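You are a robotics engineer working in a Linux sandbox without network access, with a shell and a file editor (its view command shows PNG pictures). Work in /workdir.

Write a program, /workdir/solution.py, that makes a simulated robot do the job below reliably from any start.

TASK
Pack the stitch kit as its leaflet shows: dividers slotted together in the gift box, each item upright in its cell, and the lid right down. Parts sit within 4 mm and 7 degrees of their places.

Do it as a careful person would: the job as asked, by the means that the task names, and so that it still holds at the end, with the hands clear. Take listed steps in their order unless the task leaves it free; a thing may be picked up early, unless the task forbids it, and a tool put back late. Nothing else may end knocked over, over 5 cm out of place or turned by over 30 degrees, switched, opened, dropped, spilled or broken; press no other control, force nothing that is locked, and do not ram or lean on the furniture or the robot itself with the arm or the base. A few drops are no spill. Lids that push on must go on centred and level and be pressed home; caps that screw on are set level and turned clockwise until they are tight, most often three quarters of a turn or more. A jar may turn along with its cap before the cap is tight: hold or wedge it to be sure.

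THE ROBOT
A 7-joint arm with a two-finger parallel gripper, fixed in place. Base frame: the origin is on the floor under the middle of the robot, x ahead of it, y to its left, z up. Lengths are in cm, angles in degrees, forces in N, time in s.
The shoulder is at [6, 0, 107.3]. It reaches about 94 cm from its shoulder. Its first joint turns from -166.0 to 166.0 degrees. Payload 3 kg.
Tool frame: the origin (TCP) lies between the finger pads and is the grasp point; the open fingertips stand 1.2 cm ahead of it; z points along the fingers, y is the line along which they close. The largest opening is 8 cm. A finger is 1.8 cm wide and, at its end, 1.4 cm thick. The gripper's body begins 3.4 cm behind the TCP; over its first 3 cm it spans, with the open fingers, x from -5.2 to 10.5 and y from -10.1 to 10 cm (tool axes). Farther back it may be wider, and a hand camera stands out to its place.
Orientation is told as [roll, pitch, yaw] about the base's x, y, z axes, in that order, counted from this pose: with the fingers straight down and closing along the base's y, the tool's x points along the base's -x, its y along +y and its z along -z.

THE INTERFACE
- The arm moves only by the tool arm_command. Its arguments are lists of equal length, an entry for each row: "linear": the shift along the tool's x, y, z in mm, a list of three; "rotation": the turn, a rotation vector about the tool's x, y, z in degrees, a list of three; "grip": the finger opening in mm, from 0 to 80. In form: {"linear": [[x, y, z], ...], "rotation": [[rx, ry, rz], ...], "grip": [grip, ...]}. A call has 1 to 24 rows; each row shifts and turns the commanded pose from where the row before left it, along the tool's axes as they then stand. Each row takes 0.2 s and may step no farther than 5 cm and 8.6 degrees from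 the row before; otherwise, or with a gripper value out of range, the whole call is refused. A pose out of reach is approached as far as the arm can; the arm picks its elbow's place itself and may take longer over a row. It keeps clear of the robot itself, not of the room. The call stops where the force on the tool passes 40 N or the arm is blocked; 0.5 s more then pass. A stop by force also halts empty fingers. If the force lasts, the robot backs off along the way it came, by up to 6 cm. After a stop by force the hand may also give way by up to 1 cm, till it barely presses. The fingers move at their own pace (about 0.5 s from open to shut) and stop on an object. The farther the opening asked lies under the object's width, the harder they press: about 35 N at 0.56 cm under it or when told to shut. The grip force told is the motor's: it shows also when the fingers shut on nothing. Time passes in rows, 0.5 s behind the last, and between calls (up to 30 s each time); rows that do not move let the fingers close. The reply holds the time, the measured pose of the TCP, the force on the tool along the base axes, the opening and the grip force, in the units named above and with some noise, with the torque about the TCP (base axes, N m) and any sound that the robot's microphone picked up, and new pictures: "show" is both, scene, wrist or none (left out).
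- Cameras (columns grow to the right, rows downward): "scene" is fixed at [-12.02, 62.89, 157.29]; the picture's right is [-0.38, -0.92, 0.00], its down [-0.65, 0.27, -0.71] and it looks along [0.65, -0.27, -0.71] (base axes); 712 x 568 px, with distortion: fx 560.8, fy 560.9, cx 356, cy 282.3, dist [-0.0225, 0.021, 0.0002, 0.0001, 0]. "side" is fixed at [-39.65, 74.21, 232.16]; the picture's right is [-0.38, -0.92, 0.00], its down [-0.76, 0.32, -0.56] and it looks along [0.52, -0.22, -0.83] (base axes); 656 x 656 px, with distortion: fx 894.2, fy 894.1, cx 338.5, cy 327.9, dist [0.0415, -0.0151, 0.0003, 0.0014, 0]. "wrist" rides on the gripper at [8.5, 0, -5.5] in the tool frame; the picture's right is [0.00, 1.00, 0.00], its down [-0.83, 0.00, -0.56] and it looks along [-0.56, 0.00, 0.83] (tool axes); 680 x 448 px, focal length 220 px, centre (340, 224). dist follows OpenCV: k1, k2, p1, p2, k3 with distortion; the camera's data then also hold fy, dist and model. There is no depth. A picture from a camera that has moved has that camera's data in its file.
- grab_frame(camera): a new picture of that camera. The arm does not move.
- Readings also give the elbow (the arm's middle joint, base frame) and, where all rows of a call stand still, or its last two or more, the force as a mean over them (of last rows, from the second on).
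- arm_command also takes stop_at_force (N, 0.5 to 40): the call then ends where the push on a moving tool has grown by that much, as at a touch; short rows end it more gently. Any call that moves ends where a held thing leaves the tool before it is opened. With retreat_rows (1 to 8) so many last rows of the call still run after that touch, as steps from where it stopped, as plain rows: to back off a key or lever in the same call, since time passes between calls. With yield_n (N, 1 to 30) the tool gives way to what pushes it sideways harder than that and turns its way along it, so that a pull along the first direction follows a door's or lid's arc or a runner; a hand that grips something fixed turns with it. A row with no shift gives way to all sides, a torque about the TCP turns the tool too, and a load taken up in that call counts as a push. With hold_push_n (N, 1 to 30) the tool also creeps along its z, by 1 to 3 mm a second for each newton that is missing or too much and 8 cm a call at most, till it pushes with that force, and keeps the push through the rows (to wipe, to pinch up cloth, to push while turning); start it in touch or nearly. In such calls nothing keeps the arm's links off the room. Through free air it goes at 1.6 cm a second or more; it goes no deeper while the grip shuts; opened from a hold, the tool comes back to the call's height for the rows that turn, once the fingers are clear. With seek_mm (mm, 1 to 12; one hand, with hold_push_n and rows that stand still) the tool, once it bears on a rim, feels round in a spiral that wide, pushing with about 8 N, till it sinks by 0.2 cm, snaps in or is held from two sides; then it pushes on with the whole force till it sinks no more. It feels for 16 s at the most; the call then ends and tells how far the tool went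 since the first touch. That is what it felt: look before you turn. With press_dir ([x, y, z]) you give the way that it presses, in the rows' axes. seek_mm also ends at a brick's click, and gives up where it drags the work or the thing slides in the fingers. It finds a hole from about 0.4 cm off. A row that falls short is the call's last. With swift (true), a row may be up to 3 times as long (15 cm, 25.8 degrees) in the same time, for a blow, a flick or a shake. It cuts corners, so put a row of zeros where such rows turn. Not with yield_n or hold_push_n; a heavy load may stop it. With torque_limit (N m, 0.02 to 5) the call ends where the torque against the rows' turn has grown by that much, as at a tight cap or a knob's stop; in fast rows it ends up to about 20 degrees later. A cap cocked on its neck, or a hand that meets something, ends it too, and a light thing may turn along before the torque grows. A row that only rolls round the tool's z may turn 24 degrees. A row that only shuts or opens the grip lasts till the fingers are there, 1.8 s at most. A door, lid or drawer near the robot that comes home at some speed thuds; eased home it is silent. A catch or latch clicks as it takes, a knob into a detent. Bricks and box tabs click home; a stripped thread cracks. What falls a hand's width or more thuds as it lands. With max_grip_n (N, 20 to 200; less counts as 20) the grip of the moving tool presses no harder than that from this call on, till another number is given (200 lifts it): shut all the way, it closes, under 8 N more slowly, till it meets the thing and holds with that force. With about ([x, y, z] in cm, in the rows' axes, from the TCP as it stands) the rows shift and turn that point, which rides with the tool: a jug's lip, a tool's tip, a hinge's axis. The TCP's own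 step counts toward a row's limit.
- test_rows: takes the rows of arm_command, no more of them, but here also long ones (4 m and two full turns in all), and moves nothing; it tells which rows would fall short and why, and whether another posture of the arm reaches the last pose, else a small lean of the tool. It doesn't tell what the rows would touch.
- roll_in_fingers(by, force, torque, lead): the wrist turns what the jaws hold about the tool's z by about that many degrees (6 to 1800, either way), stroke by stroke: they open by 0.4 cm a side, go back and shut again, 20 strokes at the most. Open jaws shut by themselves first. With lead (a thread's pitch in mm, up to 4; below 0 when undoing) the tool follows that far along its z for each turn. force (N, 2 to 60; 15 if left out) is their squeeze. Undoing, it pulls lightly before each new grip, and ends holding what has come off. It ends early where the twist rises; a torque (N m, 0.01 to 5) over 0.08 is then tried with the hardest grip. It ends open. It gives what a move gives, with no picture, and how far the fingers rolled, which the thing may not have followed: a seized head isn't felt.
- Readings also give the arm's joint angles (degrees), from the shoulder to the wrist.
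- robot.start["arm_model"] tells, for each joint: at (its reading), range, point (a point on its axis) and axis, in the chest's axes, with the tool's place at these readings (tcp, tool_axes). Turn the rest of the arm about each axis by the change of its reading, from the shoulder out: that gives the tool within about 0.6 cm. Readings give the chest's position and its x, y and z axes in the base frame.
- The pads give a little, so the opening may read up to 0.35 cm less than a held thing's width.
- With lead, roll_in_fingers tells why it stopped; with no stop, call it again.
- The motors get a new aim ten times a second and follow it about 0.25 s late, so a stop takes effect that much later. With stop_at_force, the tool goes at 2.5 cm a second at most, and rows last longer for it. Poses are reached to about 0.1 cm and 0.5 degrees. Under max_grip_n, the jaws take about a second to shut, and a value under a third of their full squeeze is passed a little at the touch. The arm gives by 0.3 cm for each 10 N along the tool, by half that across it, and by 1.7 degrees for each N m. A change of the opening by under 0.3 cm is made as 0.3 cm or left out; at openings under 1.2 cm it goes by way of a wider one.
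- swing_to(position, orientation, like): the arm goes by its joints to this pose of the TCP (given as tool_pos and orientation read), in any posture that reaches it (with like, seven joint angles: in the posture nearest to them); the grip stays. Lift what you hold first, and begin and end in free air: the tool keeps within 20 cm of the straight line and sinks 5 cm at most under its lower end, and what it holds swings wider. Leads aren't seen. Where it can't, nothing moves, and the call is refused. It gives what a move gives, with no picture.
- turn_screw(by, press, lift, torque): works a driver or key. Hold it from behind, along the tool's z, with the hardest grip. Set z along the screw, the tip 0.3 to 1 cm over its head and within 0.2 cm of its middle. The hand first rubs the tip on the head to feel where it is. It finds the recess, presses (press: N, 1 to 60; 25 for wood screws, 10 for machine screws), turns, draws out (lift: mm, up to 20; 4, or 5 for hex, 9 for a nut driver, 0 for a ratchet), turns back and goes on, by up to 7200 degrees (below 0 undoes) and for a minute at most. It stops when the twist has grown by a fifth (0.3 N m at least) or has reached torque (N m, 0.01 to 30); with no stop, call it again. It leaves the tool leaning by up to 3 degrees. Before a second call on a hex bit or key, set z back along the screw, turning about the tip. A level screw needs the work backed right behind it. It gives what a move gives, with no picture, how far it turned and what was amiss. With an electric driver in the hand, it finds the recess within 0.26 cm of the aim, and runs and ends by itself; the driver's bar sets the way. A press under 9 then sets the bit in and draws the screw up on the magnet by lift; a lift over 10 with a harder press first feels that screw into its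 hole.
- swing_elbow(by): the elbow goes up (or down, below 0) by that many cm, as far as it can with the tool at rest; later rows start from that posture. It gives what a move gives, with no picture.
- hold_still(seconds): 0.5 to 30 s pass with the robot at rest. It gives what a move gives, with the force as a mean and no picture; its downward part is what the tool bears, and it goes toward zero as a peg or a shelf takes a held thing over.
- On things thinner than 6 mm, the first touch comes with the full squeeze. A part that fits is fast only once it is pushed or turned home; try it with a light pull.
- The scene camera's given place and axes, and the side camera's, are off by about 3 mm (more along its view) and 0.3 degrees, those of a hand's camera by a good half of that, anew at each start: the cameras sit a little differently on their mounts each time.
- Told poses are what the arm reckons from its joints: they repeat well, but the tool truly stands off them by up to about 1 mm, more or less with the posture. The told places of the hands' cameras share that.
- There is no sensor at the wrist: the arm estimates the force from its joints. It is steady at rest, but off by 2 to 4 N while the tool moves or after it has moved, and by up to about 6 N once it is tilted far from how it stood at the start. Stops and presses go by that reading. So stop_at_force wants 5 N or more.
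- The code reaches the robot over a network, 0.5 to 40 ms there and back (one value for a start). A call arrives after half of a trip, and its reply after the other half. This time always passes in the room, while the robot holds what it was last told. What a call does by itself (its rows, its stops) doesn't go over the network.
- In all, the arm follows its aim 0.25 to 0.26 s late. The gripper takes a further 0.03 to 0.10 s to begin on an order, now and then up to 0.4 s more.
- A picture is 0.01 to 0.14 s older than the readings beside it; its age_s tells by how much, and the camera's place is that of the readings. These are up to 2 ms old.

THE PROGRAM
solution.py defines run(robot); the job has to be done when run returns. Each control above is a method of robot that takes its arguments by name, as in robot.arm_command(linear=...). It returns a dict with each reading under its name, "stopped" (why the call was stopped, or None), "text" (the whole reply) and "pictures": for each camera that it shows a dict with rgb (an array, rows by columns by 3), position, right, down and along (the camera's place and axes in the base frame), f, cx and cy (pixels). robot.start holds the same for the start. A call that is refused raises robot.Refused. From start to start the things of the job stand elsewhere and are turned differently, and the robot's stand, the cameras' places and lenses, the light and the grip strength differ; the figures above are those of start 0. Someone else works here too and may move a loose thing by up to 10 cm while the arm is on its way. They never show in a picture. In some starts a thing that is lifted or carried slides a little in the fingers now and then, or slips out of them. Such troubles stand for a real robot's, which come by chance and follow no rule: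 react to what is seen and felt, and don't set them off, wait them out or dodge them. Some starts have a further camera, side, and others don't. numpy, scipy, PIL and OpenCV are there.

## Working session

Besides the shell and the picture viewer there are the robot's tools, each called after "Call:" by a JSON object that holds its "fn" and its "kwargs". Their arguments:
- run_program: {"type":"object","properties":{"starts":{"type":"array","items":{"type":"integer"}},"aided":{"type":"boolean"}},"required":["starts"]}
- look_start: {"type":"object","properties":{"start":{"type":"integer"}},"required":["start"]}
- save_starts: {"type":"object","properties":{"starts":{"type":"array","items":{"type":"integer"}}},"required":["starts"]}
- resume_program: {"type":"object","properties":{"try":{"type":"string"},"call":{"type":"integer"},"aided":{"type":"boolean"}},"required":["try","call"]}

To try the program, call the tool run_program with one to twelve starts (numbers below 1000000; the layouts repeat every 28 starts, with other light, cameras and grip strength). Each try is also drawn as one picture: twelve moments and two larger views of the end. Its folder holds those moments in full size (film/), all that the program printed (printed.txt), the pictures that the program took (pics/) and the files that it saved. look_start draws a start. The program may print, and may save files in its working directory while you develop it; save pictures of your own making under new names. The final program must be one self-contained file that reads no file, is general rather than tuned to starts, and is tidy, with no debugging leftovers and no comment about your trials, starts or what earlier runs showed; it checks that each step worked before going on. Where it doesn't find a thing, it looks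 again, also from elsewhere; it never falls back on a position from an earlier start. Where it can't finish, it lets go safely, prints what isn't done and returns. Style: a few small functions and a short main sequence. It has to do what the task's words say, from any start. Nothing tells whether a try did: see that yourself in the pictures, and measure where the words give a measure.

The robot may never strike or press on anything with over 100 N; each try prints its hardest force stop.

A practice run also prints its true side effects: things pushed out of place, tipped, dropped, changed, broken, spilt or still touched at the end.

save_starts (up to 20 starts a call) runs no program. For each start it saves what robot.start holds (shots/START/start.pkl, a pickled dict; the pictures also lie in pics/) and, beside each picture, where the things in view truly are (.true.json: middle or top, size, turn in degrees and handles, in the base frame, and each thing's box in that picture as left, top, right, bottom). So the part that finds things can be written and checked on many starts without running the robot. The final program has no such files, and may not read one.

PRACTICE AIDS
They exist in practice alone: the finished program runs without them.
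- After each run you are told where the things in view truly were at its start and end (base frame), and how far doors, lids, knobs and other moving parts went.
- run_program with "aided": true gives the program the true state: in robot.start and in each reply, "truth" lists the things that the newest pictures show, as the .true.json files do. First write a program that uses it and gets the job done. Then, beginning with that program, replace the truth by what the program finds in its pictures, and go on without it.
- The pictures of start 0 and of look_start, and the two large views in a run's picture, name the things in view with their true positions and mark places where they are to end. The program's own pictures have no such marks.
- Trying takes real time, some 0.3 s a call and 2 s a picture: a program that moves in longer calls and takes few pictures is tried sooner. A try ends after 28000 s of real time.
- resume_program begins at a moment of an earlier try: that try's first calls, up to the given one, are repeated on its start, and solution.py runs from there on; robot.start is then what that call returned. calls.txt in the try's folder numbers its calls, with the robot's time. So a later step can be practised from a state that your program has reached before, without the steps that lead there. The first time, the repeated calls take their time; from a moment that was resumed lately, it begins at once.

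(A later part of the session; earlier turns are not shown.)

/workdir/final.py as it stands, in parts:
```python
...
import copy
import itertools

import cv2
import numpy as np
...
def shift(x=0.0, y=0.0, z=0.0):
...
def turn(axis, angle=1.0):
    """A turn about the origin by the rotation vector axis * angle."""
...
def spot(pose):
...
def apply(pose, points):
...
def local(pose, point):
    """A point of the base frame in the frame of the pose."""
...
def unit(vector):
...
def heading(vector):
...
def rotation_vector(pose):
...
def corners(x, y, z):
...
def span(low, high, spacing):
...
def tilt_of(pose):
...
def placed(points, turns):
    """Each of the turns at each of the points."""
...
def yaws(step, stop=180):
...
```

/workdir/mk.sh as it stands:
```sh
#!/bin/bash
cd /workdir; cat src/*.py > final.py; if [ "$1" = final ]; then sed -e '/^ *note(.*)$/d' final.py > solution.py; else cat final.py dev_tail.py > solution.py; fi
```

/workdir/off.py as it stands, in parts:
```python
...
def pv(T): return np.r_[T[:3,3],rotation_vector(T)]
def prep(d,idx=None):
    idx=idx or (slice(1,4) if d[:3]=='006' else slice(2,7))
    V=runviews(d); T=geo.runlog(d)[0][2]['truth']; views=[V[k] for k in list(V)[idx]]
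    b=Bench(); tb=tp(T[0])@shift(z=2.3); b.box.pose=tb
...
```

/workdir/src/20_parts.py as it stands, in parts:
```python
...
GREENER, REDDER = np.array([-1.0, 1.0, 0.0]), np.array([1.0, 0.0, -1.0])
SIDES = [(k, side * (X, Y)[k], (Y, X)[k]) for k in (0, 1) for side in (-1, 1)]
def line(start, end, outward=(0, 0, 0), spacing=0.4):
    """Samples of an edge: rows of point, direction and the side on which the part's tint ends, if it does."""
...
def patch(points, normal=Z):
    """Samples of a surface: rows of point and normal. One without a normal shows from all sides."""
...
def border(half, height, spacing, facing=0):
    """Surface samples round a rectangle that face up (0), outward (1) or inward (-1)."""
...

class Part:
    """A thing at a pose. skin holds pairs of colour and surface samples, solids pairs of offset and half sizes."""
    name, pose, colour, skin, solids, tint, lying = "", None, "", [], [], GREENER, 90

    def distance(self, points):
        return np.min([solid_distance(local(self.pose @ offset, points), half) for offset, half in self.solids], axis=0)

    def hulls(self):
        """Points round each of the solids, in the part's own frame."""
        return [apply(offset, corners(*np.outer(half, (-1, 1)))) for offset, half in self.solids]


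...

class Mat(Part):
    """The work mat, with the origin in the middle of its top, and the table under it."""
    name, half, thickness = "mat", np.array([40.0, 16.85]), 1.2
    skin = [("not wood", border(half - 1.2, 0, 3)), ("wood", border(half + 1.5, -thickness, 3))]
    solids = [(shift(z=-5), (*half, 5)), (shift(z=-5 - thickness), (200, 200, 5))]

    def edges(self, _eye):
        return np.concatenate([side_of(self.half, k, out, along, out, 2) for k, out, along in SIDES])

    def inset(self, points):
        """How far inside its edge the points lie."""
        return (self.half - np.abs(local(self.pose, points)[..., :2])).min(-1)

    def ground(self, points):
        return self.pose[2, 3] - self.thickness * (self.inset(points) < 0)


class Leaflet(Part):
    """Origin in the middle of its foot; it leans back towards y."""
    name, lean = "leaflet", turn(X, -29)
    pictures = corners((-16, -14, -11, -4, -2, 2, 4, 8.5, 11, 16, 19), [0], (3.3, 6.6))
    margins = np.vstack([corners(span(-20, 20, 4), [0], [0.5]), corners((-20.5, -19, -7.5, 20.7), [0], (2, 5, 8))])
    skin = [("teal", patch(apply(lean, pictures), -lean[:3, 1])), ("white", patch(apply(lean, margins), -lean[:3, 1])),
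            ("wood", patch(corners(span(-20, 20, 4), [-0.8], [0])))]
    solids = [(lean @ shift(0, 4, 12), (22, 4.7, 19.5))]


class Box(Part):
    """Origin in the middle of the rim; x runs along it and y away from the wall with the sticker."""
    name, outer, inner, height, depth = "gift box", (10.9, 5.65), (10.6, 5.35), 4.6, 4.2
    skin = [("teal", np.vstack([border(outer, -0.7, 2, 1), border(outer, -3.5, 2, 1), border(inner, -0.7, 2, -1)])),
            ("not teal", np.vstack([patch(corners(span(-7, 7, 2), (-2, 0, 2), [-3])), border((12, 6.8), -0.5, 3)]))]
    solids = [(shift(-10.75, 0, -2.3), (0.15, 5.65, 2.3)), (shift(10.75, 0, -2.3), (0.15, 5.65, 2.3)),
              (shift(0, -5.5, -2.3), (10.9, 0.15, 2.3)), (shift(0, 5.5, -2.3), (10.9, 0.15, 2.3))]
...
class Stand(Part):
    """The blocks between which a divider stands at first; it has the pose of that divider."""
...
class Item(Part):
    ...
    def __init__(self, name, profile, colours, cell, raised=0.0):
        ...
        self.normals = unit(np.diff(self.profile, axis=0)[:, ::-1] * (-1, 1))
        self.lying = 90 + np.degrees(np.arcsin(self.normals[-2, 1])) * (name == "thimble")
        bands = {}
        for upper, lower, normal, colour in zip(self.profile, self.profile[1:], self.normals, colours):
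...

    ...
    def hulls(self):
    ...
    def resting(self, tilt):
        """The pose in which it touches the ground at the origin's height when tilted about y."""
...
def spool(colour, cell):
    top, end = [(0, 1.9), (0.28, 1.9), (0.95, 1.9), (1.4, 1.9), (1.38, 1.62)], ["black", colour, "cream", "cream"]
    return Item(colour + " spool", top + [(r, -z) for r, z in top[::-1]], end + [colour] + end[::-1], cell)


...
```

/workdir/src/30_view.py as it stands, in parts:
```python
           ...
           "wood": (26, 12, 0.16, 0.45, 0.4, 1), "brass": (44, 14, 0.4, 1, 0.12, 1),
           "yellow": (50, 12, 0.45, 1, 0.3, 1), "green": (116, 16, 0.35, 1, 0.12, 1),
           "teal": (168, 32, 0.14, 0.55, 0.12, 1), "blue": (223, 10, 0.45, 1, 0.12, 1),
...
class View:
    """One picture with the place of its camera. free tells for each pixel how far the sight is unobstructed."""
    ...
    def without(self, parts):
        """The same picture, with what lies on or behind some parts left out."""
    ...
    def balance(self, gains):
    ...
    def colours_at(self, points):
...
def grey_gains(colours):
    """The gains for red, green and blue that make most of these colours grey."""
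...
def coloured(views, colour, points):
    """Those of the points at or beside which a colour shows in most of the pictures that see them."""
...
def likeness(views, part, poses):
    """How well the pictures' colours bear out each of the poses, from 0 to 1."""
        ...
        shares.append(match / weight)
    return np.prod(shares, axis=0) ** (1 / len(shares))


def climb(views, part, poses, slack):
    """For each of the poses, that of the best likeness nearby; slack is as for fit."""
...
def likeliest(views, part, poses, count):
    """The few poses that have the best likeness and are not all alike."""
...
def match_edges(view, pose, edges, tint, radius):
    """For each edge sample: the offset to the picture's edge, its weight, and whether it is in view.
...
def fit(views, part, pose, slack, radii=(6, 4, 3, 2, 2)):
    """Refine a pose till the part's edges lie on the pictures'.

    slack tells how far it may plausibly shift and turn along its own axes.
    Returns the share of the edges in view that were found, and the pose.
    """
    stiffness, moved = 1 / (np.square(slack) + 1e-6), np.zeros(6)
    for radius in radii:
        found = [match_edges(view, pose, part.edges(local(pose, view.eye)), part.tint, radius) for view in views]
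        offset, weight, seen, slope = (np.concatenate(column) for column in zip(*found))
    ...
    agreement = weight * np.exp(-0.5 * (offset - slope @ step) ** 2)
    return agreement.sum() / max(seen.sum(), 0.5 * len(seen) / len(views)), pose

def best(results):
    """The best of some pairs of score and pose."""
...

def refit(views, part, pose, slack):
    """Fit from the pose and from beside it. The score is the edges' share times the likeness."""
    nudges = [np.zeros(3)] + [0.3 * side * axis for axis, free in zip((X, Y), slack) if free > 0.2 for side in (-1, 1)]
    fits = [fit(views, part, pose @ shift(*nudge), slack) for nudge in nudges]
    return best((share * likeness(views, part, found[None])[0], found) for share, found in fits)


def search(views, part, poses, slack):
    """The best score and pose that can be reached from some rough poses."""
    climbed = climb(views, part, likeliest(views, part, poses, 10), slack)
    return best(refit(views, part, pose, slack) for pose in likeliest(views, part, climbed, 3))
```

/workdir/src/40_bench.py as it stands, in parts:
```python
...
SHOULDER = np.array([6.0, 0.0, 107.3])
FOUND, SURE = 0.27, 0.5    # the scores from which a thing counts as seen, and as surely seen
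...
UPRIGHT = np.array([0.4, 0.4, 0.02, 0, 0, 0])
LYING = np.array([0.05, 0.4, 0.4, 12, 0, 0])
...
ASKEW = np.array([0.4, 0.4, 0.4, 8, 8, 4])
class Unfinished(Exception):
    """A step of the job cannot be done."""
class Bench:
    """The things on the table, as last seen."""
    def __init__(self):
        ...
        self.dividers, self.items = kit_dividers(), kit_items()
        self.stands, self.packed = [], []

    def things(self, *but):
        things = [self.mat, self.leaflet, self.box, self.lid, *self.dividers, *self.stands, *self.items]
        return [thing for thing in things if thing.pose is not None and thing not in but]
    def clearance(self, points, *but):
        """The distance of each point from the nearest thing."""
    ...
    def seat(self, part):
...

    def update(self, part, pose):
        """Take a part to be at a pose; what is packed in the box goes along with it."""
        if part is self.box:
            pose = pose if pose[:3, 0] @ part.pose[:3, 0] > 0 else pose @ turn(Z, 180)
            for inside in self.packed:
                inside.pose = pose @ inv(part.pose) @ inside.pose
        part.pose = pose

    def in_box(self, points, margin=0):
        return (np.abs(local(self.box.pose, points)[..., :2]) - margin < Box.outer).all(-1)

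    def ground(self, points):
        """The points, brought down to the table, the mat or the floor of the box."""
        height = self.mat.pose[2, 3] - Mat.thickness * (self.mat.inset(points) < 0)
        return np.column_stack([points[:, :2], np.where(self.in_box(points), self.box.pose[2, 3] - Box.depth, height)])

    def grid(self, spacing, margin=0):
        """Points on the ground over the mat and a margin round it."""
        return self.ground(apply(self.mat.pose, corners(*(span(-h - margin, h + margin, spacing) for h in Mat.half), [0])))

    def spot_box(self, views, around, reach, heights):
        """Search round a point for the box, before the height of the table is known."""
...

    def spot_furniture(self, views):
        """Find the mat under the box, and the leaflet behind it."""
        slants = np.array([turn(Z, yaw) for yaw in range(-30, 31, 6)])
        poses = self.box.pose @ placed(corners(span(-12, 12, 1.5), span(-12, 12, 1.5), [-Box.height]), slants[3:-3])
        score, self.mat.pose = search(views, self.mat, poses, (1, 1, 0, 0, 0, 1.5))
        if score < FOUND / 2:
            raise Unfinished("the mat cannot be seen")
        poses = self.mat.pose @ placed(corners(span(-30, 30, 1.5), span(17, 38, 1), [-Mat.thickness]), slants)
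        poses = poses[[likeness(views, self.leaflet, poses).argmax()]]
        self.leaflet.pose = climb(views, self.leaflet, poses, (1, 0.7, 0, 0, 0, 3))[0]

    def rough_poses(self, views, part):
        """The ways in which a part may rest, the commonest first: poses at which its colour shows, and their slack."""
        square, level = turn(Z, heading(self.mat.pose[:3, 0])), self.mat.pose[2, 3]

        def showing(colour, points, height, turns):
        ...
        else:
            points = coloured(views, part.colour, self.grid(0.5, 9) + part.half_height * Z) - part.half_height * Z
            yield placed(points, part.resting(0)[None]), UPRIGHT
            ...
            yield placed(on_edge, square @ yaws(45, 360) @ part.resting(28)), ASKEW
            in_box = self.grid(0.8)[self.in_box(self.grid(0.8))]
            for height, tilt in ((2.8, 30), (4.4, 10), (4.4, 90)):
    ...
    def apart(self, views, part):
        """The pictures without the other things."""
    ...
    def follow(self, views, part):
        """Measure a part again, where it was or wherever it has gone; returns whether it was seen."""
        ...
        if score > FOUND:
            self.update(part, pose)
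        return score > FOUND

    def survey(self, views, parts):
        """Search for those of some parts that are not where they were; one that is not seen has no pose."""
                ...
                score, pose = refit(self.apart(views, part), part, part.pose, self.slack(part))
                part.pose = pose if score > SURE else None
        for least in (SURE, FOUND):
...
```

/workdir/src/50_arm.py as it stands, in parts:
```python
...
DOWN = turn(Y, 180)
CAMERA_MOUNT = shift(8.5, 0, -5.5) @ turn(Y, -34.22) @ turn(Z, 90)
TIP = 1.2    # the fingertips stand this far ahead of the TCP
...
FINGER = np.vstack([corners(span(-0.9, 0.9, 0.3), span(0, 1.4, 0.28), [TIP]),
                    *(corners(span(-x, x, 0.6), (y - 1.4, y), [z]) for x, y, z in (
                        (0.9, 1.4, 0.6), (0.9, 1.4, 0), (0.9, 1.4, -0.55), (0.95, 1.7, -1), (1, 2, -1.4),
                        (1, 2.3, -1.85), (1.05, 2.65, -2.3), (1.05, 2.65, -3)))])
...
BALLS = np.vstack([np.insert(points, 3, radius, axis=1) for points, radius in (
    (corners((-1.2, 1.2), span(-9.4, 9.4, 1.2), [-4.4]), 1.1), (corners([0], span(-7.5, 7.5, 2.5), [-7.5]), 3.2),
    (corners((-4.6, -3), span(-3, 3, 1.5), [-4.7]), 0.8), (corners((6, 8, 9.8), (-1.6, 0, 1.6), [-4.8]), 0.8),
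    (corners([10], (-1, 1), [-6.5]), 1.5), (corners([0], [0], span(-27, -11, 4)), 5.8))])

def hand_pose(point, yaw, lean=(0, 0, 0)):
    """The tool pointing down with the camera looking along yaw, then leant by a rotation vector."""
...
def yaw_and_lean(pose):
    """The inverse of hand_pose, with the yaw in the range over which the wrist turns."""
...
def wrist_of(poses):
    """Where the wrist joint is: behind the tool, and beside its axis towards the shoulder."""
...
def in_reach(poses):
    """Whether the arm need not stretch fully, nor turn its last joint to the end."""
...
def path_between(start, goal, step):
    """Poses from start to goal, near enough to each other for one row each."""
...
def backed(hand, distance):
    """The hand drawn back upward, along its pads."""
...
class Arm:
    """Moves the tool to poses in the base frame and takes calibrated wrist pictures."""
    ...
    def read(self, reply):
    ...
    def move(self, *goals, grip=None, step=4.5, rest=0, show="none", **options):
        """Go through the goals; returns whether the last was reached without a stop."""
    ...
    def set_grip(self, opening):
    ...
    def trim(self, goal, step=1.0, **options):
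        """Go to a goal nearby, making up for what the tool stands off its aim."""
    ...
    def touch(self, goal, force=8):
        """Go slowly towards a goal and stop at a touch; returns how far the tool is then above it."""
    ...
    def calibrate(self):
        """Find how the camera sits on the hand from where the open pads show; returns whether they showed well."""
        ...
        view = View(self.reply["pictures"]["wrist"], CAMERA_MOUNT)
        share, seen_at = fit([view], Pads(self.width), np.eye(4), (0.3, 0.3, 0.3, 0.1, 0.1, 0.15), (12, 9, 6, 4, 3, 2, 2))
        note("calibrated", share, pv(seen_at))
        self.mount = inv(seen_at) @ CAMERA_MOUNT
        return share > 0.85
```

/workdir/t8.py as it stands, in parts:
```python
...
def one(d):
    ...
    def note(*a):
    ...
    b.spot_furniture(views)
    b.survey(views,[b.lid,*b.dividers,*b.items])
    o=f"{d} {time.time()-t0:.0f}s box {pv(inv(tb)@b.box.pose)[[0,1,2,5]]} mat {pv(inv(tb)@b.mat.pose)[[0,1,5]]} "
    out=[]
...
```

View /workdir/v/a.png

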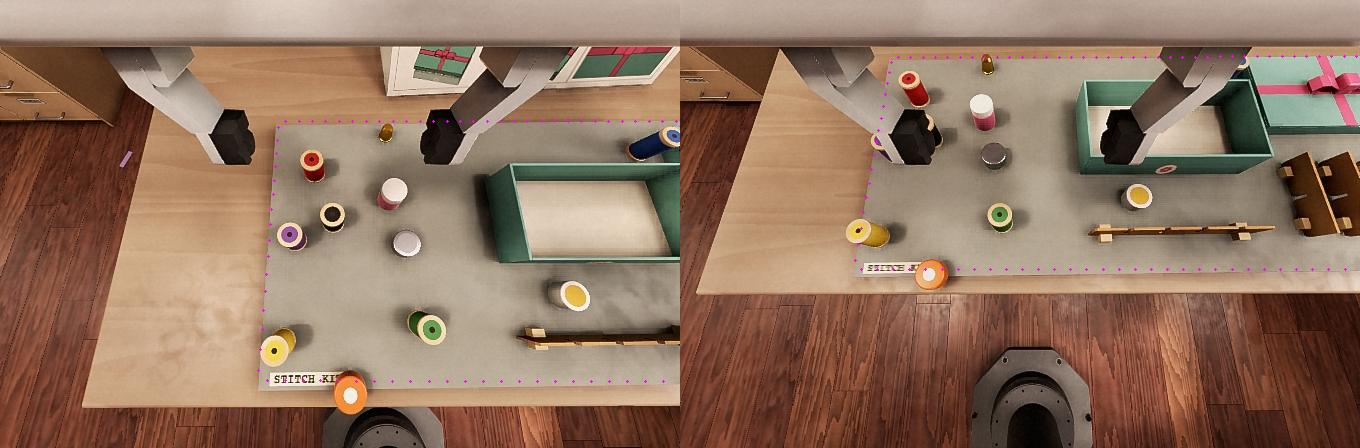

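```bash
cd /workdir; cat > edit.py <<'E'
def sub(f,a,b,n=1):
    f='/workdir/src/'+[x for x in __import__('os').listdir('/workdir/src') if x.startswith(f)][0]
    s=open(f).read(); assert a in s,(f,a); open(f,'w').write(s.replace(a,b,n))
def between(f,a,b,new):
    f='/workdir/src/'+[x for x in __import__('os').listdir('/workdir/src') if x.startswith(f)][0]
    s=open(f).read(); i=s.index(a); j=s.index(b,i) if b else len(s); open(f,'w').write(s[:i]+new+s[j:])
E
python3 - <<'E'
from edit import *
between('20','class Part:','    def distance','''class Part:
    """A thing at a pose.

    skin: pairs of colour and surface samples; solids: pairs of offset and half sizes;
    alike: the turns that leave it looking the same; lying: its tilt when it has fallen over.
    """
    name, pose, colour, skin, solids, tint, alike, lying = "", None, "", [], [], GREENER, yaws(180, 360), 90

''')
between('20','class Mat(Part)','class Leaflet','''class Mat(Part):
    """The work mat, with the origin in the middle of its top, and the table under it."""
    name, thickness = "mat", 1.2

    def __init__(self, half=(40, 17), pose=None):
        self.half, self.pose = np.array(half, float), pose
        self.skin = [("not wood", border(self.half - 1.2, 0, 3)), ("wood", border(self.half + 1.5, -self.thickness, 3))]
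        self.solids = [(shift(z=-5), (*half, 5)), (shift(z=-5 - self.thickness), (200, 200, 5))]

    def inset(self, points):
        """How far inside its edge the points lie."""
        return (self.half - np.abs(local(self.pose, points)[..., :2])).min(-1)

    def sides(self):
        """Its four sides: left, right, front and back."""
        return [MatSide(self.half[1 - k], self.pose @ shift(*self.half[k] * out) @ turn(Z, heading(out) + 90))
                for k, out, _ in SIDES]


class MatSide(Part):
    """Origin in the middle of one of the mat's upper edges; y points inward."""

    def __init__(self, half_length, pose):
        self.half_length, self.pose, along = half_length, pose, span(-half_length, half_length, 2)
        self.skin = [("not wood", patch(corners(along, [0.3], [0]))),
                     ("wood", patch(corners(along, (-1, -1.6), [-Mat.thickness])))]

    def edges(self, eye):
        level = -Mat.thickness * (eye[1] < 0)
        return line((-self.half_length, 0, level), (self.half_length, 0, level), -Y, 0.7)


''')
sub('20','''        self.lying = 90 + np.degrees(np.arcsin(self.normals[-2, 1])) * (name == "thimble")
''','''        self.lying = 90 + np.degrees(np.arcsin(self.normals[-2, 1])).clip(0)
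        self.alike = np.array([turn(X, flip) for flip in ((0, 180) if colours[0] == colours[-1] == "black" else [0])])
''')
sub('20','(1.4, 1.9), (1.38, 1.62)]','(1.39, 1.9), (1.39, 1.62)]')
sub('30','"green": (116, 16, 0.35, 1, 0.12, 1)','"green": (116, 16, 0.27, 1, 0.12, 1)')
sub('30','''    for radius in radii:
        found = [match_edges(view, pose, part.edges(local(pose, view.eye)), part.tint, radius) for view in views]''','''    edges = [part.edges(local(pose, view.eye)) for view in views]
    for radius in radii:
        found = [match_edges(view, pose, some, part.tint, radius) for view, some in zip(views, edges)]''')
sub('30','''    Returns the share of the edges in view that were found, and the pose.''','''    Returns a score, which is the share of the edges that were found times the likeness, and the pose.''')
sub('30','''    return agreement.sum() / max(seen.sum(), 0.5 * len(seen) / len(views)), pose''','''    share = agreement.sum() / max(seen.sum(), 0.5 * len(seen) / len(views))
    return share * likeness(views, part, pose[None])[0], pose''')
sub('30','return np.prod(shares, axis=0) ** (1 / len(shares))','return np.prod([np.ones(len(poses)), *shares], axis=0) ** (1 / max(len(shares), 1))')
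between('30','def refit(',None,'''def refit(views, part, pose, slack):
    """The best fit from the pose and from beside it."""
    nudges = [np.zeros(3)] + [0.3 * side * axis for axis, free in zip(np.eye(3), slack) if free > 0.3 for side in (-1, 1)]
    return best(fit(views, part, pose @ shift(*nudge), slack) for nudge in nudges)


def search(views, part, poses, slack):
    """The best score and pose that can be reached from some rough poses."""
    climbed = climb(views, part, likeliest(views, part, poses, 10), slack)
    score, pose = best(fit(views, part, pose, slack) for pose in likeliest(views, part, climbed, 3))
    return refit(views, part, pose, slack) if score > 0.15 else (score, pose)
''')
between('40','    def update(','    def in_box','''    def update(self, part, pose):
        """Take a part to be at a pose, or at one that is alike and nearer to how it was.

        A spool first seen lying has toppled off the mat, top first. What is packed goes along with the box.
        """
        before = part.pose
        if before is None:
            side = min(self.mat.sides(), key=lambda side: local(side.pose, spot(pose))[1])
            before = side.pose @ turn(X, 90)
        poses, axis = pose @ part.alike, 2 if isinstance(part, Item) else 0
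        part.pose = poses[np.argmax(poses[:, :3, axis] @ before[:3, axis] + 2 * poses[:, 2, 2])]
        if isinstance(part, Item):
            yaw = heading(part.pose[:3, 2] + 1e-4 * self.box.pose[:3, 1])
            part.pose = shift(*spot(pose)) @ turn(Z, yaw) @ turn(Y, tilt_of(part.pose))
        for inside in self.packed if part is self.box else ():
            inside.pose = part.pose @ inv(before) @ inside.pose

''')
between('40','    def spot_furniture','        poses = self.mat.pose @ placed(corners(span(-30','''    def spot_furniture(self, views):
        """Find the mat under the box, and the leaflet behind it."""
        slants = np.array([turn(Z, yaw) for yaw in range(-30, 31, 5)])
        poses = self.box.pose @ placed(corners(span(-12, 12, 1.5), span(-12, 12, 1.5), [-Box.height]), slants[2:-2])
        poses = poses[[likeness(views, self.mat, poses).argmax()]]
        self.mat.pose = climb(views, self.mat, poses, (1, 1, 0, 0, 0, 2))[0]
        across = placed(np.outer(span(-4, 4, 0.3), Y), np.array([turn(Z, yaw) for yaw in range(-3, 4)]))
        sides = [search(views, side, side.pose @ across, (0, 0.3, 0, 0, 0, 0.5)) for side in self.mat.sides()]
        note("mat", *(score for score, _ in sides))
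        if min(score for score, _ in sides) < 0.1:
            raise Unfinished("the mat cannot be seen")
        front = sides[2][1]
        left, right, _, back = (local(front, spot(pose)) for _, pose in sides)
        self.mat = Mat(((right[0] - left[0]) / 2, back[1] / 2), front @ shift((left[0] + right[0]) / 2, back[1] / 2))
''')
sub('40','for h in Mat.half','for h in self.mat.half')
between('40','''            points = coloured(views, part.colour, self.grid(0.5, 9)''','            in_box = self.grid','''            band = dict(part.skin)[part.colour][:, 0, 2].mean()
            yield showing(part.colour, self.grid(0.5, 9), part.half_height + band, shift(z=-band)[None]), UPRIGHT
            lying = turn(Y, part.lying)
            yield showing(part.colour, self.grid(0.7, 9), part.resting(part.lying)[2, 3], yaws(30, 360) @ lying), LYING
            leaning = turn(Z, -90) @ part.resting(28)[None]
            yield np.vstack([side.pose @ placed(corners(span(-side.half_length, side.half_length, 0.5), (-0.4, -0.9),
                                                        [-Mat.thickness]), leaning) for side in self.mat.sides()]), ASKEW
''')
sub('40','                    part.pose = pose\n','                    self.update(part, pose)\n')
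sub('40','''                part.pose = pose if score > SURE else None''','''                part.pose = pose if score > SURE else None''')
sub('50','''        share, seen_at = fit(''','''        score, seen_at = fit(''')
sub('50','note("calibrated", share','note("calibrated", score')
sub('50','return share > 0.85','return score > 0.85')
E
cat > src/60_moves.py <<'E'


# ---------------------------------------------------------------- looking, carrying and taking hold

SURVEY = [(-36, -3, 20), (-30, -13, 10), (-15, -3, 20), (2, -3, 20), (13, -11, 10), (25, -3, 20)]    # over the mat: x, y, lean
PLAY = 0.8    # how much wider than a thing the fingers open
STRAIGHT = np.eye(4)
IN_FINGERS = np.array([0.3, 0.02, 0.3, 0.1, 4, 0.1])


class Hold(NamedTuple):
    """A way to take a part: the hand's pose in its frame, its width there, and how the closing fingers turn it."""
    grip: np.ndarray
    width: float
    askew: np.ndarray = STRAIGHT

    def hand(self, part):
        return part.pose @ self.askew @ self.grip


def grip_at(point, slant=0):
    """The hand in a part's frame: at a point, closing along y, its camera raised by a slant about y."""
    return shift(*point) @ turn(Y, slant) @ DOWN


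class Worker:
    """The arm at the bench. load is the part in the fingers, and hold how it is held."""

    def __init__(self, robot):
        self.arm, self.bench = Arm(robot), Bench()
        self.load = self.hold = None

    def room(self, hands, opening, *but):
        """For each hand pose, its least distance from the things; far below zero if it is out of reach."""
        room, usable = np.full(len(hands), -99.0), in_reach(hands)
        points, radii = hand_points(opening)
        points = np.concatenate([apply(hands[usable], points), wrist_of(hands[usable])[:, None]], axis=1)
        room[usable] = (self.bench.clearance(points, self.load, *but) - [*radii, WRIST_RADIUS]).min(1)
        return room

    def first_free(self, hands, opening, margin, *but):
        """The index of the first of some hand poses that leaves a margin, or None."""
        for first in range(0, len(hands), 40):
            free = self.room(hands[first:first + 40], opening, *but) > margin
            if free.any():
                return first + free.argmax()
        return None

    def raised(self, hand):
        """The hand pose, lifted till the hand and its load clear the box."""
        points, radii = hand_points(self.arm.grip)
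        lowest = min(apply(hand, points)[:, 2] - radii)
        for hull in self.load.hulls() if self.load else ():
            lowest = min(lowest, *apply(hand @ inv(self.hold.grip), hull)[:, 2])
        return shift(z=max(0, self.bench.box.pose[2, 3] + 1.5 - lowest)) @ hand

    def route(self, goal):
        """Poses that lead to a goal: clear of the leaflet, and with an item round the box rather than over it."""
        def cost(route):
            hands = np.array([hand for a, b in zip(route, route[1:]) for hand in path_between(a, b, 2)])
            room = self.room(hands[::2], self.arm.grip)
            over_box = self.bench.in_box(spot(hands), 2).sum() * isinstance(self.load, Item)
            return len(hands) + 6 * over_box - 100 * room[room > -99].min(initial=1) + 5 * (room == -99).sum()

        start, end, box = self.raised(self.arm.aim), self.raised(goal), self.bench.box.pose
        first, last = local(box, spot(start))[0], local(box, spot(end))[0]
        ways = [[], [(first, -18)], [(last, -18)], [(first, -18), (last, -18)]]
        if isinstance(self.load, Item):
            ways += [[*corner, (last, y)] for x in (-14, 14) for y in (-9, 9) for corner in ([], [(x, y)], [(x, -y), (x, y)])]
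        routes = [[start, *(shift(*(box @ (x, y, 0, 1) - end[:, 3])[:2]) @ end for x, y in way), end] for way in ways]
        return min(routes, key=cost) + [goal]

    def look(self, hand):
        return self.arm.look(*self.route(hand), grip=None if self.load else 8)

    def look_down(self, point, height, lean=0):
        """A picture from above a point, or from as near there as the hand can get."""
        ahead, inward = heading(self.bench.box.pose[:3, 1]), unit((SHOULDER - point) * (1, 1, 0))
        turns = np.array([turn(Z, ahead + yaw) @ turn(Y, lean - less) @ DOWN @ shift(*-spot(CAMERA_MOUNT))
                          for less in (0, 15) for yaw in (0, 45, -45, 90, -80, 135, 170)])
        hands = placed(point + height * Z + np.outer((2, 5, 8, 13, 20), inward), turns)
        index = self.first_free(hands, 8, 1)
        if index is None:
            raise Unfinished("the camera cannot be brought over the bench")
        return self.look(hands[index])

    def survey_views(self, aside=(0, 0)):
        """Pictures of the whole bench."""
        bench = self.bench
        frame = bench.box.pose if bench.mat.pose is None else bench.mat.pose @ shift(z=Box.height)
        return [self.look_down(spot(frame @ shift(x, y) @ shift(*aside)), 23, lean) for x, y, lean in SURVEY]

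    def look_for(self, part):
        """Survey the bench, from other places each time, till a part is found; take in what else has moved."""
        bench = self.bench
        for aside in ((4, -3), (-5, -6), (0, 4)):
            views = self.survey_views(aside)
            seen = bench.follow(views, bench.box)
            bench.survey(views, [other for other in bench.parts if other not in (*bench.packed, self.load)])
            if seen and part.pose is not None:
                return
        raise Unfinished(f"the {part.name} cannot be found")

    def measure(self, part, plan):
        """Look at a part from where it will be taken, till it is where it was thought to be."""
        for _ in range(6):
            if part.pose is None:
                self.look_for(part)
            before = part.pose
            if not self.bench.follow([self.look(backed(plan(self, part).hand(part), 6))], part):
                part.pose = None
            elif norm(spot(part.pose - before)) < 0.8:
                return
        raise Unfinished(f"the {part.name} cannot be seen well")

    def take(self, part, plan):
        """Take hold of a part in the way that a plan gives, and lift it."""
        arm = self.arm
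        for _ in range(5):
            self.measure(part, plan)
            hold = plan(self, part)
            hand, opening = hold.hand(part), hold.width + PLAY
            near = norm(spot(backed(hand, 6) - arm.aim)) < 1.5 and norm(rotation_vector(inv(hand) @ arm.aim)) < 12
            arm.move(*([] if near else self.route(backed(hand, 6))), backed(hand, 4.5), grip=opening, rest=2)
            short = arm.touch(hand, 10)
            note("take", part.name, short, pv(hold.grip @ DOWN), pv(hand))
            if short < 0.35 and self.close_on(part, hold):
                arm.move(shift(z=3.5) @ arm.aim, step=1.2)
                return
            arm.set_grip(opening)
            arm.move(backed(arm.aim, 5), step=2)
        raise Unfinished(f"the {part.name} cannot be taken")

    def close_on(self, part, hold):
        """Shut the fingers; returns whether they hold the part."""
        self.arm.set_grip(0)
        miss = inv(hold.hand(part)) @ self.arm.pose
        miss = shift(miss[0, 3], 0, miss[2, 3]) @ turn(Y, rotation_vector(miss)[1])
        self.load, self.hold = part, Hold(hold.grip @ miss, hold.width)
        self.bench.packed = [other for other in self.bench.packed if other is not part]
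        note("closed", self.arm.width)
        return self.holding()

    def holding(self):
        """Whether the load is between the fingers; if it is not, it has to be looked for."""
        if self.load and not max(0.1, self.hold.width - 0.7) < self.arm.width < self.hold.width + 0.2:
            note("LOST", self.load.name)
            self.load = None
        return self.load is not None

    def carried(self):
        self.load.pose = self.arm.pose @ inv(self.hold.grip)
        return self.load

    def look_with_load(self, *goals):
        """A picture at the last of some hand poses, without the load; None if the load has slipped out."""
        part, view = self.load, self.arm.look(*goals)
        if not self.holding():
            part.pose = None
            return None
        if not isinstance(part, Divider):
            as_taken = fit([view], part, self.carried().pose, IN_FINGERS / 6)
            slid = refit([view], part, climb([view], part, part.pose[None], IN_FINGERS)[0], IN_FINGERS)
            note("held", part.name, as_taken[0], pv(inv(part.pose) @ as_taken[1]), slid[0], pv(inv(part.pose) @ slid[1]), "SLID" if slid[0] > 1.4 * as_taken[0] else "")
            if slid[0] > 1.4 * as_taken[0]:
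                self.hold = self.hold._replace(grip=inv(slid[1]) @ self.arm.pose)
        return view.without([self.carried()])

    def box_unmoved(self, view, slack):
        """Measure the box in a picture; returns whether it is where it was thought to be."""
        box, before = self.bench.box, self.bench.box.pose
        seen = view is not None and self.bench.follow([view], box)
        return seen and norm(apply(box.pose - before, corners(*np.outer((10, 3, 0), (-1, 1)))), axis=1).max() < slack

    def bring(self, place):
        """Carry the load to the hand pose by the box that place gives; returns whether it is still held."""
        for attempt in range(6):
            if attempt in (2, 4):
                self.look_for(self.bench.box)
            if self.box_unmoved(self.look_with_load(*self.route(place())), 0.7) or not self.load:
                return self.load is not None
        raise Unfinished("the box cannot be seen well")

    def let_go(self, extra):
        """Open the fingers by a little and draw them off; the part is taken to be where it was held."""
        self.carried()
        self.arm.set_grip(self.arm.width + extra)
        self.load = None
        self.arm.move(backed(self.arm.aim, 3), step=1)

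    def put_down(self, poses, margin=0.3):
        """Set the load down at the first of some poses that leaves the hand room; returns whether it got there."""
        part, arm = self.load, self.arm
        index = self.first_free(poses @ self.hold.grip, self.hold.width + 1.5, margin)
        if index is None:
            raise Unfinished(f"there is no room to put the {part.name} down")
        if self.look_with_load(*self.route(shift(z=3) @ poses[index] @ self.hold.grip)) is None:
            return False
        hand = poses[index] @ self.hold.grip
        short = arm.touch(shift(z=-0.2) @ hand, 6)
        note("put down", part.name, short, pv(poses[index]))
        self.let_go(1.2)
        return True
E
cat > src/70_job.py <<'E'


# ---------------------------------------------------------------- the steps of the job

SLANTS = (0, -8, 8, -16, 16)
END_FOR_END = yaws(180, 360)


def look_round(worker):
    """Find the box in the room's cameras, then everything on the bench in the wrist camera."""
    arm, bench = worker.arm, worker.bench
    room_views = ([View(arm.robot.grab_frame(camera="scene")["pictures"]["scene"])] for _ in range(2))
    own_views = ([arm.look(turn(Z, yaw) @ hand_pose((50, 0, 118), 0))] for yaw in (45, 0, -45, 90))
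    if not any(bench.spot_box(views, 80 * Z, 100, [0]) for views in itertools.chain(room_views, own_views)):
        raise Unfinished("the box cannot be found")
    for x in (0, -12, 12):
        arm.move(bench.box.pose @ hand_pose((x, -8, 17), 90, (-20, 0, 0)))
        if arm.calibrate():
            break
    views = worker.survey_views()
    if not bench.spot_box(views, spot(bench.box.pose), 12.5, (-3, 0, 3)):
        raise Unfinished("the box cannot be found")
    beside_box = apply(bench.box.pose, corners((-22, -19, -16, 16), span(-12, 10, 2), [-Box.height]))
    arm.gains = grey_gains(np.concatenate([view.colours_at(beside_box) for view in views]))
    for view in views:
        view.balance(arm.gains)
    bench.spot_furniture(views)
    note("box", pv(bench.box.pose), "mat", pv(inv(bench.box.pose) @ bench.mat.pose), bench.mat.half, "leaflet", pv(inv(bench.box.pose) @ bench.leaflet.pose), arm.gains)
    bench.survey(views, bench.parts)
    bench.stands = [Stand(divider) for divider in bench.dividers if divider.pose is not None]


def inspect(worker, part, slack):
    """Look down at a part's seat and measure the part there; returns its pose in the seat's frame, or None."""
    bench = worker.bench
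    view = worker.look_down(spot(bench.seat(part) @ shift(y=3 * isinstance(part, Divider))), 14)
    bench.follow([view], bench.box)
    views = bench.apart([view], part)
    score, pose = refit(views, part, bench.seat(part), slack)
    if score < SURE:
        score, pose = best([(1.1 * score, pose), search(views, part, bench.seat(part)[None], slack)])
    note("inspect", part.name, score, pv(inv(bench.seat(part)) @ pose))
    part.pose = pose if score > FOUND else None
    return inv(bench.seat(part)) @ pose if score > FOUND else None


def seats_within_reach(worker, part, grip):
    """The seat of a divider or the lid, either way round, if the hand can bring it there."""
    seats = worker.bench.seat(part) @ END_FOR_END
    return seats[in_reach(seats @ turn(Z, 22) @ grip) & (worker.room(seats @ grip, 1.2, part) > 0)]


def hand_at_seat(worker, offset):
    """The hand pose that holds the divider or lid at an offset from its seat."""
    seats = seats_within_reach(worker, worker.load, worker.hold.grip)
    if not len(seats):
        raise Unfinished("the box is out of reach")
    return seats[0] @ offset @ worker.hold.grip


def divider_plan(worker, divider):
    """The long divider is held in the middle, a short one beside its slot."""
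    for slant, offset in itertools.product(SLANTS, (0, 2.6, -2.6) if divider.half_length > 6 else (2.6, -2.6)):
        grips = END_FOR_END @ grip_at((offset, 0, 1.3), slant)
        rooms = worker.room(divider.pose @ grips, divider.thickness + PLAY, divider)
        if rooms.max() > 0.1 and len(seats_within_reach(worker, divider, grips[0])):
            return Hold(grips[rooms.argmax()], divider.thickness)
    raise Unfinished(f"the fingers cannot get at the {divider.name}")


def slot_in(worker):
    """Lower the held divider askew between the walls, square it, and push it down; returns whether it got there."""
    def hand(height, yaw=0):
        return hand_at_seat(worker, shift(z=height) @ turn(Z, yaw))

    arm, entered = worker.arm, 2.5 if worker.load.half_length > 6 else 3.55
    if not worker.bring(lambda: hand(5.4, 22)) or arm.touch(hand(entered, 22)) > 0.25:
        return False
    if not worker.box_unmoved(worker.look_with_load(hand(entered)), 1):
        return False
    arm.trim(hand(entered - 0.2))
    short = arm.touch(hand(-0.2))
    if 0.45 < short < 1.7:
        short = arm.touch(hand(-0.2), 18)
    note("slot", short, pv(inv(hand(0)) @ arm.pose))
    return short < 0.6


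def pack_divider(worker, divider):
    arm, bench = worker.arm, worker.bench
    for _ in range(5):
        worker.take(divider, divider_plan)
        taken_from = divider.pose
        if slot_in(worker):
            worker.let_go(1.0)
            error = inspect(worker, divider, (0.2, 0.2, 0.1, 1, 0.5, 1))
            if error is not None and norm(spot(error)) < 0.35 and tilt_of(error) < 5:
                bench.packed.append(divider)
                return
        elif worker.holding():
            arm.move(shift(z=3) @ arm.aim, step=1)
            worker.put_down(taken_from[None], -0.5)
    raise Unfinished(f"the {divider.name} does not go in")


def release_pose(worker, item, grip):
    """The lowest hand pose over an item's seat at which the fingers can open.

    None unless the item is held by just its top, as the fingers cannot follow it into its cell.
    """
    if apply(grip, FINGER)[:, 2].min() < item.half_height - 1.25 or grip[2, 2] > -0.95:
        return None
    turns = np.array([turn(Z, yaw - heading(grip[:3, 1])) for yaw in (180, 90, 270, 0)])
    hands = worker.bench.seat(item) @ placed(np.outer(span(0.1, 3, 0.1), Z), turns) @ grip
    index = worker.first_free(hands, item.thickness + 0.8, 0.25, item)
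    return None if index is None else hands[index]


def standing_tilt(item, grip):
    """How nearly upright an item that is held so can be set down before the hand meets the ground."""
    points, radii = hand_points(item.thickness + 1.5)
    away = turn(Z, heading(grip[:3, 2]) + 180)
    for tilt in (0, 6, 12, 18, 24):
        pose = item.resting(-tilt) @ inv(away)
        if min(apply(pose @ grip, points)[:, 2] - radii) > 0.35:
            return tilt, pose
    return None, None


def item_grips(worker, item):
    """Pairs of cost and grip: by the top, or else so that the item can be stood on the mat, or at least moved."""
    tilt, small = tilt_of(item.pose), item.radius < 1
    for slant in SLANTS[:1 if small else None] if tilt < 4 else ():
        grip = grip_at((0, 0, item.half_height + TIP - (0.95 if small else 0.7)), slant)
        if release_pose(worker, item, grip) is not None:
            yield abs(slant) / 4, grip
    for slant, rise, back in itertools.product(range(-132, 133, 6), (0, 0.5, 1), (0, 0.5, 1)):
        grip = grip_at((0, 0, rise * (item.half_height - 0.4)), slant) @ shift(z=-back)
        if abs(abs(slant) - tilt) < 60:
            left = standing_tilt(item, grip)[0]
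            yield 10 + (60 + abs(abs(slant) - 90) if left is None else left + abs(slant) / 6) + 3 * (rise + back), grip


def item_plan(worker, item):
    """The grip of least cost that leaves room for the fingers, turned about the item's axis as suits best."""
    spins = yaws(180 if tilt_of(item.pose) > 45 else 15, 360)
    chosen = (np.inf, None)
    for cost, grip in sorted(item_grips(worker, item), key=lambda option: option[0]):
        if cost < chosen[0]:
            hands = item.pose @ spins @ grip
            rooms = worker.room(hands, item.thickness + PLAY, item)
            index = np.argmax(np.minimum(rooms, 0.6) - 0.05 * hands[:, :2, 0] @ unit(spot(item.pose) - SHOULDER)[:2])
            cost += 40 * max(0.25 - rooms[index], 0)
            if rooms[index] > 0 and cost < chosen[0]:
                chosen = cost, spins[index] @ grip
    if chosen[1] is None:
        raise Unfinished(f"the fingers cannot get at the {item.name}")
    note("plan", item.name, chosen[0])
    return Hold(chosen[1], item.thickness)


def park(worker):
    """Stand the held item on a free spot of the mat; if the grip does not allow that, lay it there."""
    bench, item = worker.bench, worker.load
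    tilt, pose = standing_tilt(item, worker.hold.grip)
    if tilt is None:
        pose = item.resting(item.lying) @ turn(Z, 180 - heading(worker.hold.grip[:3, 2] * (-1, -1, 1)))
    points = bench.grid(2, -6)
    free = np.minimum(bench.clearance(points + 1.5 * Z, item, bench.mat), 8) * ~bench.in_box(points)
    points = points[np.argsort(np.abs(norm(points - SHOULDER, axis=1) - 66) / 10 - free)[:20:2]]
    hand_yaw = yaw_and_lean(pose @ worker.hold.grip)[0]
    ahead = heading(SHOULDER - points[0]) if tilt is None else heading(points[0] - SHOULDER) - hand_yaw
    turns = np.array([turn(Z, ahead + yaw) for yaw in (0, 30, -30, 60, -60, 90, -90, 130, 170)])
    if worker.put_down(placed(points, turns @ pose)):
        rest = item.resting(item.lying if tilt is None else 0)
        bench.update(item, shift(*bench.ground(spot(item.pose)[None])[0]) @ turn(Z, heading(item.pose[:3, 2])) @ rest)


def drop_in(worker):
    """Lower the held item into its cell as far as the fingers go, and let it down; returns whether it did."""
    arm, item = worker.arm, worker.load

    def hand():
        pose = release_pose(worker, item, worker.hold.grip)
        return worker.raised(arm.aim) if pose is None else pose

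    while release_pose(worker, item, worker.hold.grip) is not None and worker.bring(lambda: worker.raised(hand())):
        arm.trim(worker.raised(hand()))
        short = arm.touch(hand())
        note("drop", item.name, short, pv(inv(worker.bench.seat(item)) @ worker.carried().pose))
        if short < 0.4 and release_pose(worker, item, worker.hold.grip) is not None:
            worker.let_go(0.5)
            return True
        arm.move(worker.raised(arm.aim), step=1)
        break
    return False


def nudge(worker, item):
    """Slide an item to its seat with the shut fingertips on its top."""
    arm, bench = worker.arm, worker.bench
    way = spot(bench.seat(item) - item.pose) * (1, 1, 0)
    start = shift(*spot(item.pose) - 0.5 * way + (item.half_height + TIP) * Z)
    hands = start @ turn(Z, heading(bench.box.pose[:3, 1])) @ yaws(90, 360) @ DOWN
    hand = hands[np.argmax(np.minimum(worker.room(hands, 0, item), 0.4))]
    arm.move(*worker.route(shift(z=3) @ hand), grip=0, rest=2)
    if arm.touch(shift(z=-0.3) @ hand, 6) < 0.6:
        arm.move(rest=3, hold_push_n=7)
        arm.trim(shift(*way + 0.1 * unit(way)) @ arm.pose, 0.15, hold_push_n=7)
        note("nudged", way, arm.reply["ft_force"], arm.reply["tool_pos"])
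    arm.trim(shift(z=4) @ arm.pose)


def seated(worker, item):
    """Whether an item is seen to stand on its seat; one that is a little off is slid there."""
    for slack in (0.26, 0.26, 0.3, 0.36, None):
        error = inspect(worker, item, UPRIGHT)
        if error is None or slack is None or norm(spot(error)) > 1.8:
            return False
        if norm(spot(error)) < slack:
            return True
        nudge(worker, item)
    return False


def pack_item(worker, item):
    for _ in range(7):
        worker.take(item, item_plan)
        if drop_in(worker):
            if seated(worker, item):
                worker.bench.packed.append(item)
                return
        elif worker.holding():
            park(worker)
    raise Unfinished(f"the {item.name} does not go in")


def lid_plan(worker, lid):
    """Take the lid by its knot, leaning the hand as little as the reach allows."""
    leans = itertools.product(range(-16, 17, 8), range(-28, 29, 4))
    for slant, roll in sorted(leans, key=lambda lean: abs(lean[0]) + abs(lean[1])):
        grips, askew = END_FOR_END @ grip_at((0, 0, 1.45), slant), shift(z=1.45) @ turn(X, roll) @ shift(z=-1.45)
        rooms = worker.room(lid.pose @ askew @ grips, lid.thickness + PLAY, lid)
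        if rooms.max() > 0.5 and len(seats_within_reach(worker, lid, grips[0])):
            note("lid plan", slant, roll)
            return Hold(grips[rooms.argmax()], lid.thickness, askew)
    raise Unfinished("the lid is out of reach")


def put_lid_on(worker):
    arm, bench, lid = worker.arm, worker.bench, worker.bench.lid
    for x, y in ((0, 0), (0, 0), (0, 0.15), (0, -0.15), (0.15, 0), (-0.15, 0), (0, 0)):
        if not worker.holding():
            worker.take(lid, lid_plan)
        beside = 11 * np.sign(local(hand_at_seat(worker, STRAIGHT) @ inv(worker.hold.grip), spot(arm.pose))[0] + 1e-3)
        if not worker.bring(lambda: hand_at_seat(worker, shift(beside, 0, 4.5))):
            continue
        arm.move(hand_at_seat(worker, shift(x, y, 3)), rest=2)
        arm.trim(hand_at_seat(worker, shift(x, y, 2.2)))
        short = arm.touch(hand_at_seat(worker, shift(x, y, -0.3)), 10)
        note("lid", short, pv(inv(hand_at_seat(worker, STRAIGHT)) @ arm.pose))
        if short > 1.1:
            arm.move(shift(z=2.5) @ arm.aim, step=1)
            continue
        arm.touch(hand_at_seat(worker, shift(x, y, -1.0)), 22)
        worker.let_go(1.2)
        view = worker.look_down(spot(bench.box.pose @ shift(y=-8)), 16)
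        score, lid.pose = refit([view], lid, bench.seat(lid), (0.3, 0.3, 0.3, 1, 1, 1))
        note("lid on", score, pv(inv(bench.seat(lid)) @ lid.pose))
        if score > FOUND and norm(spot(lid.pose - bench.seat(lid))) < 0.4 and tilt_of(lid.pose) < 1.5:
            return
    raise Unfinished("the lid does not go down")


def run(robot):
    worker = Worker(robot)
    try:
        look_round(worker)
        for divider in worker.bench.dividers:
            pack_divider(worker, divider)
        for item in worker.bench.items:
            pack_item(worker, item)
        put_lid_on(worker)
        print("The kit is packed.")
    except Unfinished as trouble:
        print(f"Not done: {trouble}.")
    worker.arm.move(shift(z=8) @ worker.arm.aim, grip=8)
E
python3 - <<'E'
from edit import *
sub('10','import itertools\n','import itertools\nfrom typing import NamedTuple\n')
sub('50','''def hand_pose(point''','''WRIST_RADIUS = 7


def hand_points(opening):
    """The hand as balls in the tool frame: their middles and radii."""
    finger = FINGER + opening / 2 * Y
    return np.vstack([finger, finger * (1, -1, 1), BALLS[:, :3]]), np.concatenate([np.zeros(2 * len(finger)), BALLS[:, 3]])


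def hand_pose(point''')
sub('50','5.8))])\n\n\nWRIST','5.8))])\nWRIST')
sub('40','''        self.stands, self.packed = [], []
''','''        self.parts = [self.lid, *self.dividers, *self.items]
        self.stands, self.packed = [], []
''')
sub('40','[self.mat, self.leaflet, self.box, self.lid, *self.dividers, *self.stands, *self.items]','[self.mat, self.leaflet, self.box, *self.stands, *self.parts]')
E
sed -i 's/b.survey(views,\[b.lid,\*b.dividers,\*b.items\])/b.survey(views,b.parts)/; s/mat {pv(inv(tb)@b.mat.pose)\[\[0,1,5\]\]} /mat {pv(inv(tb)@b.mat.pose)[[0,1,5]]} {b.mat.half} /' t8.py; sed -i "s/slice(1,4) if d\[:3\]=='006' else slice(2,7)/slice(1,4) if d[:3]=='006' else slice(2,7) if d<'011' else slice(2,8)/" t8.py off.py; ./mk.sh; export OMP_NUM_THREADS=1 OPENBLAS_NUM_THREADS=1; time python3 t8.py 006_start2 009_ 010_
```

```text
multiprocessing.pool.RemoteTraceback: 
"""
Traceback (most recent call last):
  File "/workdir/t8.py", line 14, in one
    b.spot_furniture(views)
    ~~~~~~~~~~~~~~~~^^^^^^^
  File "/workdir/solution.py", line 671, in spot_furniture
    raise Unfinished("the mat cannot be seen")
solution.Unfinished: the mat cannot be seen
"""

The above exception was the direct cause of the following exception:

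Traceback (most recent call last):
  File "/workdir/t8.py", line 28, in <module>
    with mp.Pool(2) as P: R=P.map(one,ds,1)
                            ~~~~~^^^^^^^^^^
solution.Unfinished: the mat cannot be seen

real	3m0.647s
user	5m20.095s
sys	0m2.817s
```

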